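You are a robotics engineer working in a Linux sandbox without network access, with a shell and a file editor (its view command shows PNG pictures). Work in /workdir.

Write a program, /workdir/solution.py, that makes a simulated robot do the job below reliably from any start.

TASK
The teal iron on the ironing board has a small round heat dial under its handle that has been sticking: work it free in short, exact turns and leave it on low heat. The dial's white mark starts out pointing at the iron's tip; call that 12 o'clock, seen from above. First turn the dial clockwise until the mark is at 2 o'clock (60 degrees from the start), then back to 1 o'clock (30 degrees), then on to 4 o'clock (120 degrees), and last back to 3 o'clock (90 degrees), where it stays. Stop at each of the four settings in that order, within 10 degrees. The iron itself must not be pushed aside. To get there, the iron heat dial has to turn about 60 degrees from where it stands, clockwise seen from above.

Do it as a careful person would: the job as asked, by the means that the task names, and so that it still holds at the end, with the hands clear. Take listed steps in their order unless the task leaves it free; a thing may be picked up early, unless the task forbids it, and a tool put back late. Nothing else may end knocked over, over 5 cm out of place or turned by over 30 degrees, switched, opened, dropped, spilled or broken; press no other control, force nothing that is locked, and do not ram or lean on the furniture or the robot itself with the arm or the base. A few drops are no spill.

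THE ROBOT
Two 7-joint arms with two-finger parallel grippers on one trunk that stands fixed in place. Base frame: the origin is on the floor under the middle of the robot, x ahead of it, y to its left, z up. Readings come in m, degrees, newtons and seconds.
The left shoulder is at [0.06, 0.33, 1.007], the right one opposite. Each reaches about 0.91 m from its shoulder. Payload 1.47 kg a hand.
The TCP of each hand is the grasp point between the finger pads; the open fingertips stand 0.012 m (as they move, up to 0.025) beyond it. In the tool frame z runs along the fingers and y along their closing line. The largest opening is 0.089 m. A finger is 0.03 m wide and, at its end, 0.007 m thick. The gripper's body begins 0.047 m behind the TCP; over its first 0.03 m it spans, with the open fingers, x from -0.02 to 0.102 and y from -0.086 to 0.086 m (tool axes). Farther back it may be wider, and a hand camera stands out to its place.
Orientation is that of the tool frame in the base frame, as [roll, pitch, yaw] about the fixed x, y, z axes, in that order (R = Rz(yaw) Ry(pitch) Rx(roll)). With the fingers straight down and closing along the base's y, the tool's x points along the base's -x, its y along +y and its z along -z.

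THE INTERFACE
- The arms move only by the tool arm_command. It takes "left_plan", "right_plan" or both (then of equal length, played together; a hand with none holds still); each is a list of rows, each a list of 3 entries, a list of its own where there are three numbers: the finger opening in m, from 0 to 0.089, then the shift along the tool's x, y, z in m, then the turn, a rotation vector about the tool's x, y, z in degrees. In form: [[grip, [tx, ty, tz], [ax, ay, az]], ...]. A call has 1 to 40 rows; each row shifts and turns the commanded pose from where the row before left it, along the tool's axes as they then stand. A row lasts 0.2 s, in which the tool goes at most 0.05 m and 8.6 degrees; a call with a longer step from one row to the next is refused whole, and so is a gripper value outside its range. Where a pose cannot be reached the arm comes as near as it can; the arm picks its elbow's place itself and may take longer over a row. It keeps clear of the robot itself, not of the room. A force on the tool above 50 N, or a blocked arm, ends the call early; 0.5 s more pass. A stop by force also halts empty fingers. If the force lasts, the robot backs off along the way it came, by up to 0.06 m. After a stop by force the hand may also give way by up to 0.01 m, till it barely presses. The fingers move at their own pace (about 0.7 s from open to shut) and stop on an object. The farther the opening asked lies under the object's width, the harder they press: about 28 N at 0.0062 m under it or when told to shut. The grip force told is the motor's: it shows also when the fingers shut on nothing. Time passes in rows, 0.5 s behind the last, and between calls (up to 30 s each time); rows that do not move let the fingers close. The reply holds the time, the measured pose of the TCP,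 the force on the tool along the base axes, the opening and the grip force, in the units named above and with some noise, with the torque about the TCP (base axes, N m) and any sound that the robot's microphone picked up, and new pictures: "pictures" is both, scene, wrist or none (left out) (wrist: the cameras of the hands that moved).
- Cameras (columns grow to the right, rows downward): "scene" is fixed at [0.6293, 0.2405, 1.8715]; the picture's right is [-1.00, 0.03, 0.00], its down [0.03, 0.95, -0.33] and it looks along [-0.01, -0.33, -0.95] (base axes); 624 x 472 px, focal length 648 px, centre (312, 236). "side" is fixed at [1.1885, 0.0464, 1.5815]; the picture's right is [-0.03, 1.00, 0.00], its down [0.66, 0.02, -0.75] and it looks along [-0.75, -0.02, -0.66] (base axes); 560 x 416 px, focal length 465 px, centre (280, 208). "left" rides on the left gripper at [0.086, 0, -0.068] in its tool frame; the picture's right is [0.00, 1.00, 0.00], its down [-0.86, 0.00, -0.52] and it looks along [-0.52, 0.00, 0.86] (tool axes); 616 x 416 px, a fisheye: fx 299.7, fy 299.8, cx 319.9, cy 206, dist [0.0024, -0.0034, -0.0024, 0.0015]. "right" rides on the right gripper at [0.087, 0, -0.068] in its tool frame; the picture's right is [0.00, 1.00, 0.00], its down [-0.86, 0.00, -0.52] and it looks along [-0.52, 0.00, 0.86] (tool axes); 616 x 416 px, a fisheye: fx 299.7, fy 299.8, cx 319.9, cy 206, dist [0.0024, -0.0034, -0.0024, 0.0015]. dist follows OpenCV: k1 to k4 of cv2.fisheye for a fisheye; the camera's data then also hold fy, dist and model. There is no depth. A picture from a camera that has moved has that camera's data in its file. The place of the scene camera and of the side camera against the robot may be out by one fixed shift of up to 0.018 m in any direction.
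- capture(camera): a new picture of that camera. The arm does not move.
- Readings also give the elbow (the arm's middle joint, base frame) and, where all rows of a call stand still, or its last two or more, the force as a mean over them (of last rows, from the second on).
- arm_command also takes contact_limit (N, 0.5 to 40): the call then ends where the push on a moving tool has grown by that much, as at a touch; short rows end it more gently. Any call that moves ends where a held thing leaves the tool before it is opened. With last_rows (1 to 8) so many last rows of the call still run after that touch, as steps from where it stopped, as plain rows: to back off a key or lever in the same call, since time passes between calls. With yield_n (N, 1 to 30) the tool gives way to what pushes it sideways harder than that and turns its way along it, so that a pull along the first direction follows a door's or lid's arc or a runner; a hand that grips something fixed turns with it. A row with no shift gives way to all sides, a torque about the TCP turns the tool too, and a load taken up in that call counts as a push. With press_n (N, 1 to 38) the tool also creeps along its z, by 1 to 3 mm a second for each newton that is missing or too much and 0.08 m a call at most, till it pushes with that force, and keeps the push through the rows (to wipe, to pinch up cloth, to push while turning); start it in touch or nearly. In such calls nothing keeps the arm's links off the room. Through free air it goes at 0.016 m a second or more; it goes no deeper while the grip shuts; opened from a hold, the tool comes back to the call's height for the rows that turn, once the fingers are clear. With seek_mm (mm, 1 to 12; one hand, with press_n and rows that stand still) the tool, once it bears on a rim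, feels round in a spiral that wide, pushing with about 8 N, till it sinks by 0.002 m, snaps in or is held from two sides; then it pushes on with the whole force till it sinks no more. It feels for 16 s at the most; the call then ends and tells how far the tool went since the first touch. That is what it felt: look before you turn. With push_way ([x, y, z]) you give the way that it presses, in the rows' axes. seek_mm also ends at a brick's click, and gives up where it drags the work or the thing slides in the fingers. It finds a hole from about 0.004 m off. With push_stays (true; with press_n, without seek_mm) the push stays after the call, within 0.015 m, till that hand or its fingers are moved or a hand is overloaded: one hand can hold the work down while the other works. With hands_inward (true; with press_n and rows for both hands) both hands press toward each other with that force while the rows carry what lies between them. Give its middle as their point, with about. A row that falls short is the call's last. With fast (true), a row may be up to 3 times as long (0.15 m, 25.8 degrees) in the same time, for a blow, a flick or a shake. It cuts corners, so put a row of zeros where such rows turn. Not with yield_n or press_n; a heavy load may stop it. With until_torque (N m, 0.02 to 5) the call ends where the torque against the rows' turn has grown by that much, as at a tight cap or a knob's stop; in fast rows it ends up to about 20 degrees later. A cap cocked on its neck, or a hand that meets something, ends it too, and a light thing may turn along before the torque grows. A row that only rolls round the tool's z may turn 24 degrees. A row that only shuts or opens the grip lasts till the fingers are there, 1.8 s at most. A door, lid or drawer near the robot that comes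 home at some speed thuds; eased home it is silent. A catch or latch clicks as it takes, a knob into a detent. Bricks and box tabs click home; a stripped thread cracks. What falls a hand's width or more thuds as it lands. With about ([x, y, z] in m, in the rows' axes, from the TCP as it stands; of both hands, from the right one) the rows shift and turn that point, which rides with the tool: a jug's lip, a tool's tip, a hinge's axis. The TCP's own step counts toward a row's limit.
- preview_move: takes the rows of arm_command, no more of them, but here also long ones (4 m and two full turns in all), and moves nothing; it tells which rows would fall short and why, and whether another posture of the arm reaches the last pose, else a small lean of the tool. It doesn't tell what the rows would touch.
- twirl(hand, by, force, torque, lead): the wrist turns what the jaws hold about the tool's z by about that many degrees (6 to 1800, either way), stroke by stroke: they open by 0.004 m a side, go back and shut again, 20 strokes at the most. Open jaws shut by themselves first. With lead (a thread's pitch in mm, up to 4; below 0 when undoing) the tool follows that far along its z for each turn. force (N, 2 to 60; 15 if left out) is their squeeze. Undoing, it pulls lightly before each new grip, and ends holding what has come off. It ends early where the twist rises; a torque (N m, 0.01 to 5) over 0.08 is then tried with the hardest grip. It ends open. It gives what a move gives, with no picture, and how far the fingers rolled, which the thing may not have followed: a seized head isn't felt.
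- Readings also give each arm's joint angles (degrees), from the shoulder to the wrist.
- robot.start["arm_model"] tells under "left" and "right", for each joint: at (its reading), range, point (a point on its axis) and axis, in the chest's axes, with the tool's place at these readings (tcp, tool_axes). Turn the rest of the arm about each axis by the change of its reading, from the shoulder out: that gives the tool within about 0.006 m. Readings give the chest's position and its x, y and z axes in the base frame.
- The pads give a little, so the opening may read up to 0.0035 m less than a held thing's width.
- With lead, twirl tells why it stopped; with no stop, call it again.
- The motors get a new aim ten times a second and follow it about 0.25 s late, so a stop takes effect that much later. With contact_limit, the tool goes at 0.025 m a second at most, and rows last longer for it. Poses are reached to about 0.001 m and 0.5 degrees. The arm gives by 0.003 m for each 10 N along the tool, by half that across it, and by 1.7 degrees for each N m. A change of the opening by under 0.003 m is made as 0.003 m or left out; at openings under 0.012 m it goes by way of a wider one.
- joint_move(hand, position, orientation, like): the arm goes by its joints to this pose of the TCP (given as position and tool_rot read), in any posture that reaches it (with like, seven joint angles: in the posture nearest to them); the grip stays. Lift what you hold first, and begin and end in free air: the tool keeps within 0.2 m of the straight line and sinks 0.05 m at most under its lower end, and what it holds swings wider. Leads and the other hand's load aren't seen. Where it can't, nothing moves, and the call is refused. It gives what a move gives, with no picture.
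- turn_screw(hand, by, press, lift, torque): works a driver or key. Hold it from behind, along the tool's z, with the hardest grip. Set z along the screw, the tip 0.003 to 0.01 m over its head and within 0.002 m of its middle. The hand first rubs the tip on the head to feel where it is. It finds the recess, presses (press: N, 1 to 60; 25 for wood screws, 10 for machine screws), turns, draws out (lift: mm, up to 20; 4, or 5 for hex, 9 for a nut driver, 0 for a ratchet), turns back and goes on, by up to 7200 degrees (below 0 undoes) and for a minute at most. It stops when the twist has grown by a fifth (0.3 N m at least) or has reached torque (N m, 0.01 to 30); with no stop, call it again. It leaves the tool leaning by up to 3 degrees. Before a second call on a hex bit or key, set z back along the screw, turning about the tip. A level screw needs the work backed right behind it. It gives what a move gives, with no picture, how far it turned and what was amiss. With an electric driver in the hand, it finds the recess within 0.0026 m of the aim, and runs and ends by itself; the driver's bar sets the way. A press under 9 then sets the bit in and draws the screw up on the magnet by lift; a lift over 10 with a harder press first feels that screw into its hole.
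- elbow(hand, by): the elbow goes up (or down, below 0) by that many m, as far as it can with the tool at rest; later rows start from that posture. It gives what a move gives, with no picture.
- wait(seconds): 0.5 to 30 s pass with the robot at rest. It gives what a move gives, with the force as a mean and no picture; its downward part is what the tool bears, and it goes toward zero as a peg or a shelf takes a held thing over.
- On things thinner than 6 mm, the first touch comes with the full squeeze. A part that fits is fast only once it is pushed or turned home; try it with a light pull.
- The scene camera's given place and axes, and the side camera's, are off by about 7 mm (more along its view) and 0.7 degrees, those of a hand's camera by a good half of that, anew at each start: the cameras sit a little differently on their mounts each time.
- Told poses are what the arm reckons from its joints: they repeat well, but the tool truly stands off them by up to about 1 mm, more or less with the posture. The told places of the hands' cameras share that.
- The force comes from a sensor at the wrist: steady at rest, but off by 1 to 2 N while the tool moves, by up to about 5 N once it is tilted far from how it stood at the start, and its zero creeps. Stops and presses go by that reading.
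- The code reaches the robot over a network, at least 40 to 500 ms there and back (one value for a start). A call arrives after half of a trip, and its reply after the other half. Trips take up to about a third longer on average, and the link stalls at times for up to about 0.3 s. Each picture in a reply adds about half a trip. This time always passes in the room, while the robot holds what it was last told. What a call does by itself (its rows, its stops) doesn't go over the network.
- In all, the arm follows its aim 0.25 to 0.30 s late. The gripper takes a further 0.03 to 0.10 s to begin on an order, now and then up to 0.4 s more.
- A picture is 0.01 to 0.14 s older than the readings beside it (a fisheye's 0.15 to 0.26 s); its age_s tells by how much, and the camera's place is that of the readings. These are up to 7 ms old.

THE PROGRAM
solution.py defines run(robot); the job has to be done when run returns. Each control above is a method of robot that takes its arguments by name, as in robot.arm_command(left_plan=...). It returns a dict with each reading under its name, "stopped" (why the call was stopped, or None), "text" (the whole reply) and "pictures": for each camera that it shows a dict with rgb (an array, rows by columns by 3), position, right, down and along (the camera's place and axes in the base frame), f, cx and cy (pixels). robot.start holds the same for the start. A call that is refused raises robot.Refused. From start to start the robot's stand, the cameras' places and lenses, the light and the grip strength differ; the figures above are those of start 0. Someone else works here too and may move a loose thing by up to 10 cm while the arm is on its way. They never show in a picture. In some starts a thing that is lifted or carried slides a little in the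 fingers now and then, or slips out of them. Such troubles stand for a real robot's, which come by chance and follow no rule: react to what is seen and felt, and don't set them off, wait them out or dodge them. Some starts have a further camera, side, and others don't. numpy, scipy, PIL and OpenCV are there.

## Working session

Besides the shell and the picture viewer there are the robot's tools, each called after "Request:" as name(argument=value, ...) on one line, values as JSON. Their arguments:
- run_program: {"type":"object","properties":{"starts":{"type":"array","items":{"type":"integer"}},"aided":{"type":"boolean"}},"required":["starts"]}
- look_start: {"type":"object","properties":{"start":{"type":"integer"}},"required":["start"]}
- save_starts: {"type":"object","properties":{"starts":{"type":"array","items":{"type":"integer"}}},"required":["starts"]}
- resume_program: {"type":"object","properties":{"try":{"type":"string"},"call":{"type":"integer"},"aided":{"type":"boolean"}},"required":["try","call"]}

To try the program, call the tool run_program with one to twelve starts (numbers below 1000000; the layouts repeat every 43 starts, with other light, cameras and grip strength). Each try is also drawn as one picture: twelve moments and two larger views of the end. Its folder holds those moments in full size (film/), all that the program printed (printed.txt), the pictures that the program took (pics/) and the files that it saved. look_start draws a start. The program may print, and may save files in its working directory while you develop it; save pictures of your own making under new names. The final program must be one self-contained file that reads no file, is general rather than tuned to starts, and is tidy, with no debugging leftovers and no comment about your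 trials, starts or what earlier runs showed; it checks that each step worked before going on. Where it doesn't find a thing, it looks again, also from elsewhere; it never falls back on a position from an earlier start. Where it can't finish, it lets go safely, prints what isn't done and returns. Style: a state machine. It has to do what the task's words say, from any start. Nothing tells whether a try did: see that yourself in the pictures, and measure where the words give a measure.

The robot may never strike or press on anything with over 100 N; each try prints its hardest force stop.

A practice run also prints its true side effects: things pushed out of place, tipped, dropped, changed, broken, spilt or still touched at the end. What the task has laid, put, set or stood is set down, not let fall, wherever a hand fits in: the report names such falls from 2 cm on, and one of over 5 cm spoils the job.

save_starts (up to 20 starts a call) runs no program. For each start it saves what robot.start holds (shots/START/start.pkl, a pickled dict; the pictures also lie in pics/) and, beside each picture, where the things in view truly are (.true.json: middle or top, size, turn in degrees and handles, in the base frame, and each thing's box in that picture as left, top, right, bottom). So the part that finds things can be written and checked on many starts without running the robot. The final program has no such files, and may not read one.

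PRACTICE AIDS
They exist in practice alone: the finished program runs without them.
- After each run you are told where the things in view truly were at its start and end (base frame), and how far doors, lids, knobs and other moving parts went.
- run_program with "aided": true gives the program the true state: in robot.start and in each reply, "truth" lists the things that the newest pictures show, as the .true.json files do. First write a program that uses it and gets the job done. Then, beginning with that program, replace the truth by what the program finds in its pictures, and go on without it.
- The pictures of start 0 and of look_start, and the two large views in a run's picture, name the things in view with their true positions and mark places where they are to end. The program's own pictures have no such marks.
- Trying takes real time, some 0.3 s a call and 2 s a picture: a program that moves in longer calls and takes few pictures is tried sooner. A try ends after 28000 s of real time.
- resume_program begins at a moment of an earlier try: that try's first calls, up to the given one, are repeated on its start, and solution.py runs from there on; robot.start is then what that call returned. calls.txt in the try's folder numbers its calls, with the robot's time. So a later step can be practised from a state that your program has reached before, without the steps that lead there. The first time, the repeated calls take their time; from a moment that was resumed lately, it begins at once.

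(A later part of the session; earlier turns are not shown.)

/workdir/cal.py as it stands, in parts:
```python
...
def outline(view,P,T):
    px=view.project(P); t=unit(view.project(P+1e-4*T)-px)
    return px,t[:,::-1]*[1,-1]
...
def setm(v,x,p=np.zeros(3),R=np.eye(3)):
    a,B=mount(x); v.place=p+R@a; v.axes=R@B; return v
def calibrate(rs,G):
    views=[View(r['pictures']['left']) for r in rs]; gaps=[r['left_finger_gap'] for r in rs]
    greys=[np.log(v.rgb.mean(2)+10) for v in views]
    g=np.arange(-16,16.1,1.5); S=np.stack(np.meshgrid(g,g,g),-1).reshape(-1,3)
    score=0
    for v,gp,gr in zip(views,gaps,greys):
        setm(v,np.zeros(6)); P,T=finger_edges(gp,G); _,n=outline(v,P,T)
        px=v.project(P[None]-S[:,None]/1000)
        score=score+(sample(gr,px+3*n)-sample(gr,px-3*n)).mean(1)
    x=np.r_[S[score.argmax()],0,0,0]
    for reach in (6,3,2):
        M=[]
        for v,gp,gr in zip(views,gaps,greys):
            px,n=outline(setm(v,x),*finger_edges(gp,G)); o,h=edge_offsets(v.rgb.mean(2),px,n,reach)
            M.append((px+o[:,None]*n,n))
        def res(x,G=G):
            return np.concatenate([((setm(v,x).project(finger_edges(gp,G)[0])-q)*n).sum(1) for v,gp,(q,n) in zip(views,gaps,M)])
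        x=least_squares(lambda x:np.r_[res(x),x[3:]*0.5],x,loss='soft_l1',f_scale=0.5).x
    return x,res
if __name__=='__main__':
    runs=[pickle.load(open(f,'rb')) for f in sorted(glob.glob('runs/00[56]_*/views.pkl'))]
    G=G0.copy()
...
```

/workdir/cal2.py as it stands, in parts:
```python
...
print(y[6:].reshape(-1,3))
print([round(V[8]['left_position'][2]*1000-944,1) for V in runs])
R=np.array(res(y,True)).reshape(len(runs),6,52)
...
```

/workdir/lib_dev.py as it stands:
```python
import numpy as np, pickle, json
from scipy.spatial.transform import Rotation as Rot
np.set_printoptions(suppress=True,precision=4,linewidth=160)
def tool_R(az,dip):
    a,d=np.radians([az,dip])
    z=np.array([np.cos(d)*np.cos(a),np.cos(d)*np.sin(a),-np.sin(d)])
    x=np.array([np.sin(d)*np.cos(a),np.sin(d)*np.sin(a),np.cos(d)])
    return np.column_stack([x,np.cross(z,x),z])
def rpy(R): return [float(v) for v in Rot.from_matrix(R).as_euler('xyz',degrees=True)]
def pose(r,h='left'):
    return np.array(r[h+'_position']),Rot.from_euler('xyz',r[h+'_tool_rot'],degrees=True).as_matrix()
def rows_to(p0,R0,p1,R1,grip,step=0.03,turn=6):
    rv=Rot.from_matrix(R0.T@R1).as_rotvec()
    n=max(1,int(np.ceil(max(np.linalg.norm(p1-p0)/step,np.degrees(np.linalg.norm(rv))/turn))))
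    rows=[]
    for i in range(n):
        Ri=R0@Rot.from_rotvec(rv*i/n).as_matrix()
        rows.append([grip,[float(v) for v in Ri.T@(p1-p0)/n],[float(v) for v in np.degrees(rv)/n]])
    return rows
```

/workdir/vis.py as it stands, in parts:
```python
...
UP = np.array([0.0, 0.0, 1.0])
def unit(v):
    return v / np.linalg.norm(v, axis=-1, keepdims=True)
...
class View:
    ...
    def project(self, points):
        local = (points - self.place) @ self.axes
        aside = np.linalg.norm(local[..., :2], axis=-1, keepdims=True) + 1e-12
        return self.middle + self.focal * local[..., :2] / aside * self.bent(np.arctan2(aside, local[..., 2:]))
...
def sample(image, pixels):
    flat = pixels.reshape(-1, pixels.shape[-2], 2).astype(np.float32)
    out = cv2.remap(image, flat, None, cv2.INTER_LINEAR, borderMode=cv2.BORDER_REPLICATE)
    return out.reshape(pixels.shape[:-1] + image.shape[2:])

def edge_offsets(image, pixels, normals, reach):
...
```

View /workdir/pics/a.png

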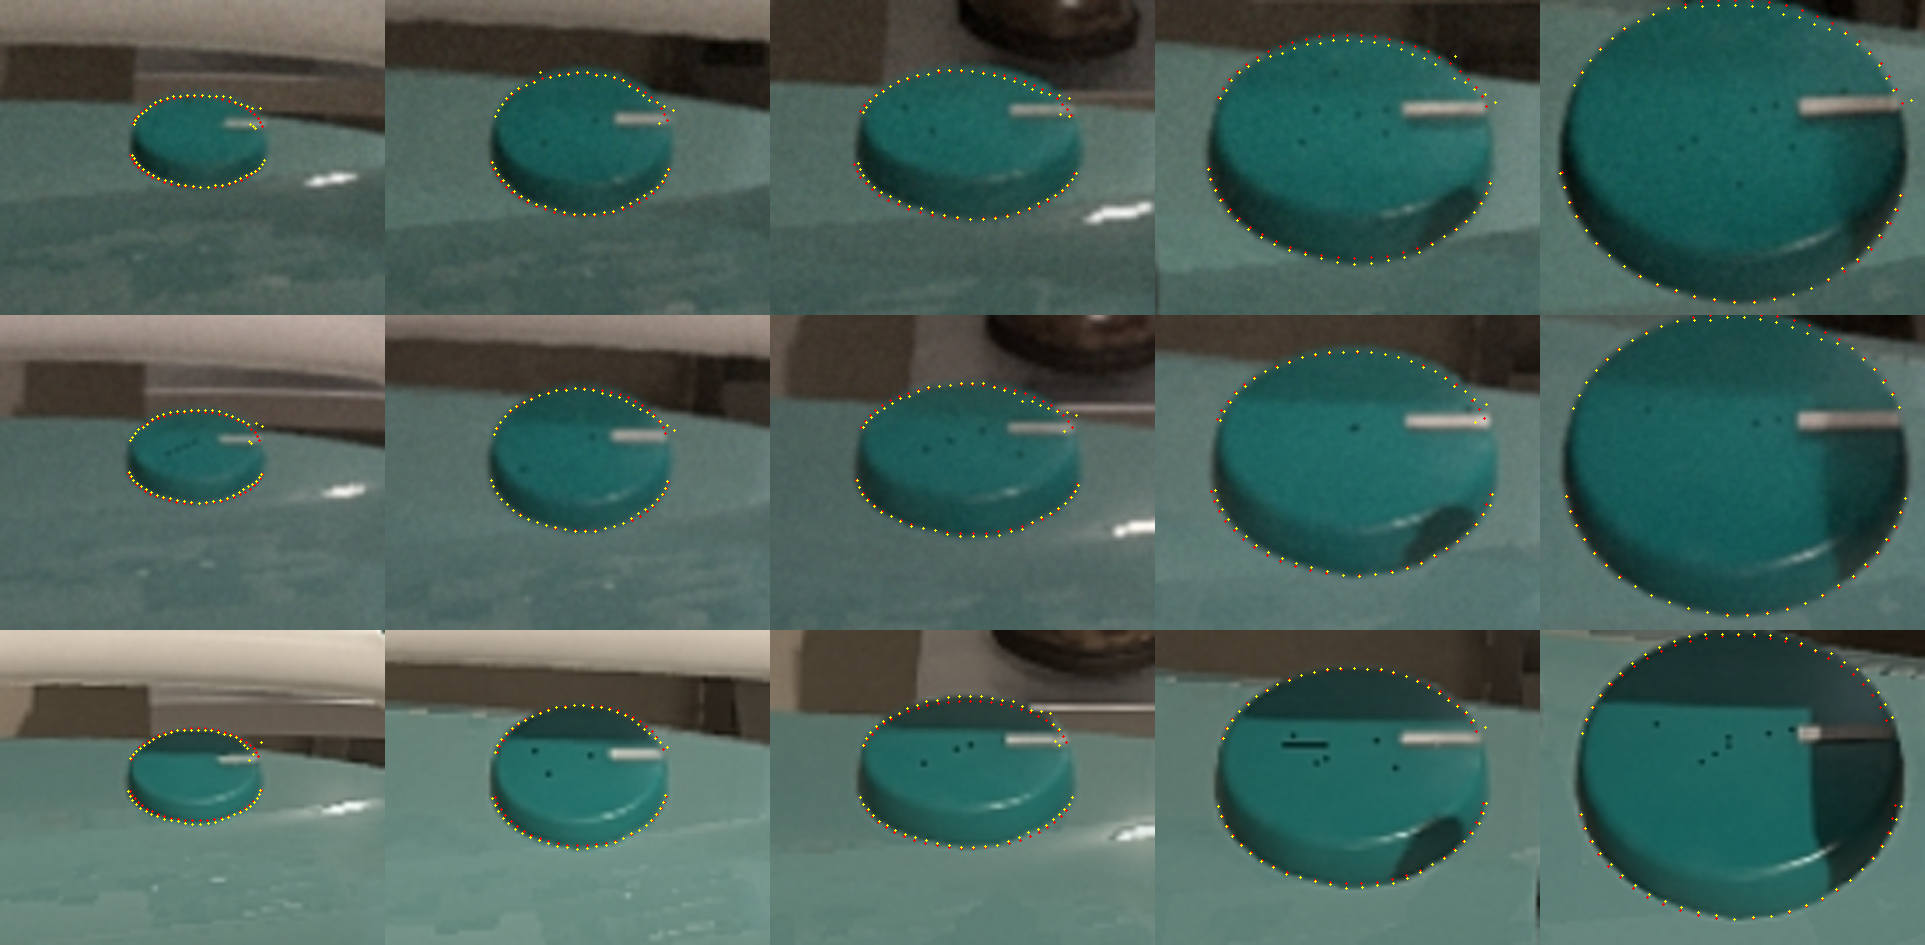

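```bash
cd /workdir; cat > cal3.py <<'E'
from cal import *
import sys
G,X=pickle.load(open('cal.pkl','rb'))
runs=[pickle.load(open(f,'rb')) for f in sorted(glob.glob('runs/00[56]_*/views.pkl'))]
D0=np.array([19.5,20,7,0.4])
TIP=np.array([-1,-1,0])/2**.5
def dial_edges(top,eye,D):
    a0=np.arctan2(*(eye-top)[1::-1]); D=D/1000
    a=a0+np.radians(np.r_[np.linspace(-75,75,26),np.linspace(100,260,26)])
    out=np.column_stack([np.cos(a),np.sin(a),0*a]); near=np.arange(52)<26
    P=top+out*np.where(near,D[1],D[0])[:,None]-(near*(D[2]+D[3]*(out@TIP)))[:,None]*UP
    return P,-np.cross(UP,out)
def truth(r):
    c=np.array(r['truth'][0]['centre']); k=round((c[0]-0.758)/0.03536)
    return np.array([0.7579+k*0.035355,0.1116-k*0.035355,0.944])
def edge_colour(image,pixels,normals,reach):
    steps = np.arange(-reach - 2, reach + 2.01, 0.25)
    sideways = normals[:, ::-1] * [1, -1]
    line = pixels[:, None] + steps[:, None] * normals[:, None]
    profile = np.mean([sample(image, line + k * sideways[:, None]) for k in (-1, 0, 1)], axis=0)
    way=unit(profile[:,-4:].mean(1)-profile[:,:4].mean(1)+1e-6)
    profile=(profile*way[:,None]).sum(2)
    rise = profile[:, 8:] - profile[:, :-8]
    best = rise[:, 4:-4].argmax(axis=1) + 4
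    around = best[:, None] + np.arange(-4, 5)
    peak = np.take_along_axis(rise, around, axis=1)
    height = peak[:, 4]
    weight = np.maximum(peak - 0.6 * height[:, None], 0) + 1e-9
    return (steps[4:-4][around] * weight).sum(axis=1) / weight.sum(axis=1), height
data=[]
for V,x in zip(runs,X):
    VV=[r for r in V if 'left' in r['pictures'] and r['tag'] in('fingers','far','front','near','in')][2:6]
    data.append([(r,View(r['pictures']['left'])) for r in VV])
def cam(v,r,x,gauge):
    return setm(v,x+np.r_[gauge[0],0,gauge[1],0,0,0],*pose(r))
touch=np.array([round(V[8]['left_position'][2]*1000-944,1) for V in runs])
for mode in ('red','colour','lin'):
  for free in (0,1):
    y=np.r_[1,-1.3,D0,np.zeros(4*len(runs))]
    for it,reach in enumerate((6,3,2,2)):
        M=[]
        for k,(d,x) in enumerate(zip(data,X)):
            for r,v in d:
                cam(v,r,x,y[:2]); top=truth(r)+y[6+4*k:9+4*k]/1000
                px,n=outline(v,*dial_edges(top,v.place,y[2:6]))
                if mode=='red' or it<1: o,h=edge_offsets(v.rgb[...,0],px,n,reach)
                elif mode=='colour': o,h=edge_colour(v.rgb,px,n,reach)
                else: o,h=edge_colour(255*(v.rgb/128)**2.2/2,px,n,reach)
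                M.append((k,r,v,px+o[:,None]*n,n,np.clip(h/20,0,1)))
        def res(y,split=False):
            out=[]
            for k,r,v,q,n,w in M:
                cam(v,r,X[k],y[:2]); top=truth(r)+y[6+4*k:9+4*k]/1000
                out.append((((v.project(dial_edges(top,v.place,y[2:6])[0])-q)*n).sum(1)+free*y[9+4*k])*w)
            if split: return out
            return np.r_[np.concatenate(out),y[6:]*0.3,(y[6:].reshape(-1,4).mean(0))*30]
        y=least_squares(res,y,loss='soft_l1',f_scale=0.3).x
    Y=y[6:].reshape(-1,4)
    print(mode,free,y[:6],np.median(np.abs(res(y))),'z-touch',Y[:,2]-touch,'sd %.2f'%np.std(Y[:,2]-touch),'xy sd',Y[:,:2].std(0),'bias',Y[:,3])
E
time python3 cal3.py
```

```text
red 0 [ 1.56 -1.49 19.55 20.4   6.22  0.36] 0.31471863562883085 z-touch [-7.57 -8.57 -7.74 -7.74 -8.7  -8.77 -8.47 -8.55] sd 0.46 xy sd [0.19 0.56] bias [-0.  0.  0.  0.  0.  0.  0.  0.]
red 1 [ 1.59 -1.48 19.57 20.41  6.17  0.38] 0.32007381305810084 z-touch [-7.04 -8.76 -7.67 -7.55 -8.75 -8.88 -8.68 -8.77] sd 0.68 xy sd [0.28 0.64] bias [-0.43  0.12 -0.08 -0.16  0.02  0.07  0.14  0.19]
colour 0 [ 0.89 -1.8  19.41 20.51  6.97  0.  ] 0.318604531089328 z-touch [-7.1  -8.63 -7.83 -7.58 -8.84 -8.6  -8.82 -8.72] sd 0.62 xy sd [0.23 0.57] bias [ 0. -0. -0. -0. -0. -0. -0. -0.]
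colour 1 [ 0.89 -1.8  19.4  20.52  6.96  0.02] 0.32908426939319935 z-touch [-6.74 -8.75 -7.74 -7.43 -8.85 -8.88 -8.83 -8.89] sd 0.79 xy sd [0.34 0.65] bias [-0.32  0.08 -0.07 -0.1   0.01  0.16  0.01  0.13]
lin 0 [ 0.91 -1.79 19.43 20.63  7.03  0.16] 0.319911908831523 z-touch [-7.17 -8.63 -7.88 -7.63 -8.77 -8.59 -8.76 -8.68] sd 0.58 xy sd [0.22 0.58] bias [-0.  0.  0.  0.  0.  0.  0.  0.]
lin 1 [ 0.92 -1.78 19.42 20.63  6.99  0.17] 0.31763987654139914 z-touch [-6.71 -8.81 -7.72 -7.47 -8.87 -8.82 -8.82 -8.89] sd 0.79 xy sd [0.35 0.67] bias [-0.37  0.14 -0.1  -0.11  0.08  0.15  0.05  0.16]
real	1m4.015s
user	1m12.769s
sys	0m0.736s
```

```bash
cd /workdir; python3 - <<'E'
import pickle,glob,numpy as np
from lib_dev import *
for f in sorted(glob.glob('runs/00[56]_*/views.pkl')):
    V=pickle.load(open(f,'rb'))
    up,dn=V[6],V[8]
    print(f,up['left_position'][2],dn['left_position'][2],round(up['left_position'][2]-dn['left_position'][2],4),V[5]['stopped'],up['left_ft_force'][2],V[7]['left_ft_force'][2],dn['left_ft_force'][2], [ (r['tag'],r['stopped'][:30]) for r in V[9:] if r['stopped']])
    m=[pose(r)[1].T@(r['pictures']['left']['position']-pose(r)[0]) for r in V if 'left' in r['pictures']]
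    print('   told mount',np.mean(m,0)*1000,np.std(m,0)*1000, 'sounds',{r.get('sound') for r in V}, set(V[20])-set(V[0]))
print(V[12]['text'])
print([r['text'][-200:] for r in V if 'click' in r['text']])
E
```

```text
runs/005_start0/views.pkl 0.958 0.9533 0.0047 None -1.7 -0.8 0.0 []
   told mount [ 86.9264   0.5245 -68.0781] [0.2072 0.1517 0.2013] sounds {None} set()
runs/006_start1/views.pkl 0.957 0.9522 0.0048 None -0.6 0.2 1.6 []
   told mount [ 87.4756   0.3625 -66.9581] [0.1851 0.2215 0.1576] sounds {None} set()
runs/006_start2/views.pkl 0.9573 0.9523 0.005 None -0.2 1.0 2.1 []
   told mount [ 87.0972   0.6907 -67.7784] [0.1391 0.135  0.203 ] sounds {None} set()
runs/006_start3/views.pkl 0.9574 0.9527 0.0047 None -1.3 -0.3 0.7 []
   told mount [ 86.8848  -0.4236 -67.4679] [0.1543 0.1466 0.1596] sounds {None} set()
runs/006_start4/views.pkl 0.9566 0.952 0.0046 None -1.8 -1.0 0.3 []
   told mount [ 87.0642   0.6742 -68.0606] [0.1552 0.1313 0.2164] sounds {None} set()
runs/006_start5/views.pkl 0.9566 0.9516 0.005 None -1.7 -1.1 0.2 []
   told mount [ 86.9999   0.1726 -68.5114] [0.2786 0.2096 0.1549] sounds {None} set()
runs/006_start6/views.pkl 0.957 0.9522 0.0048 None -0.8 0.0 1.1 []
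   told mount [ 86.9722  -0.4282 -68.317 ] [0.1875 0.2065 0.167 ] sounds {None} set()
runs/006_start7/views.pkl 0.9566 0.9518 0.0048 None -0.9 0.6 0.9 []
   told mount [ 86.9443   0.615  -67.6404] [0.139  0.1549 0.1922] sounds {None} set()
clock: 27.7
left_position: [0.7509, 0.1237, 0.9538]
left_tool_rot: [-175.7, -87.5, -64.3]
left_ft_force: [0.4, 0.0, 0.9]
left_mean force: [0.62, 0.15, 0.72]
left_moment: [0.12, 0.08, -0.03]
left_finger_gap: 0.0488
left_grip_force: 0.1
left_joint angles: [0.1, 38.9, 2.8, 95.0, 110.8, 64.4, -138.5]
left_elbow: [0.285, 0.327, 1.2021]
right_position: [0.3856, -0.069, 1.1699]
right_tool_rot: [180.0, 0.0, -180.0]
right_ft_force: [0.2, 0.3, -0.1]
right_mean force: [0.17, 0.2, -0.1]
right_moment: [-0.04, 0.03, 0.01]
right_finger_gap: 0.0887
right_grip_force: 0.1
right_joint angles: [35.2, -8.5, 3.1, 92.6, 0.5, 95.9, -141.6]
right_elbow: [0.0649, -0.3231, 1.3049]
left joints allow a turn about the tool's z of: [40.0, -310.0]
chest position: [-0.0001, -0.0, 1.0072]
chest axes: [[1.0, 0.0, 0.0], [0.0, 1.0, 0.0], [0.0, 0.0, 1.0]]
["49, -0.3231, 1.3049]\nleft joints allow a turn about the tool's z of: [40.0, -310.0]\nchest position: [-0.0001, -0.0, 1.0072]\nchest axes: [[1.0, 0.0, 0.0], [0.0, 1.0, 0.0], [0.0, 0.0, 1.0]]\nheard: click", "49, -0.3231, 1.3049]\nleft joints allow a turn about the tool's z of: [10.0, -360.0]\nchest position: [-0.0001, -0.0, 1.0072]\nchest axes: [[1.0, 0.0, 0.0], [0.0, 1.0, 0.0], [0.0, 0.0, 1.0]]\nheard: click"]
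```

```bash
cd /workdir; cat > coarse.py <<'E'
from vis import *
from scipy.optimize import minimize
import pickle,json,time,itertools
np.set_printoptions(suppress=True,precision=3,linewidth=200)
def heading(a): return np.array([np.cos(np.radians(a)),np.sin(np.radians(a)),0])
def teal_mask(rgb):
    smooth=cv2.GaussianBlur(rgb,(0,0),1.0)
    level=smooth.mean(axis=2)
    bright=(level>np.percentile(level,80))&(smooth.max(axis=2)<250)&(smooth[...,0]>0.8*smooth[...,1])
    white=np.median(smooth[bright],axis=0) if bright.any() else np.ones(3)
    red,green,blue=np.moveaxis(smooth*white.mean()/white,2,0)
    tint=green-red
    return ((tint>0.13*green+4)&(np.abs(blue-green)<0.55*tint)).astype(np.uint8)
if __name__=='__main__':
    rows=[]
    for i in (0,1,2,3,6,9,15,18):
        s=pickle.load(open(f'shots/{i}/start.pkl','rb')); row=[]
        for c,p in s['pictures'].items():
            m=teal_mask(p['rgb'].astype(np.float32)); im=p['rgb'].copy(); im[m>0]=(255,0,255)
            row.append(cv2.resize(im,(250,190),interpolation=cv2.INTER_AREA))
        rows.append(np.hstack(row))
    cv2.imwrite('pics/a.png',np.hstack([np.vstack(rows[:4]),np.vstack(rows[4:])])[...,::-1])
E
python3 coarse.py
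```

```text
(no output)
```

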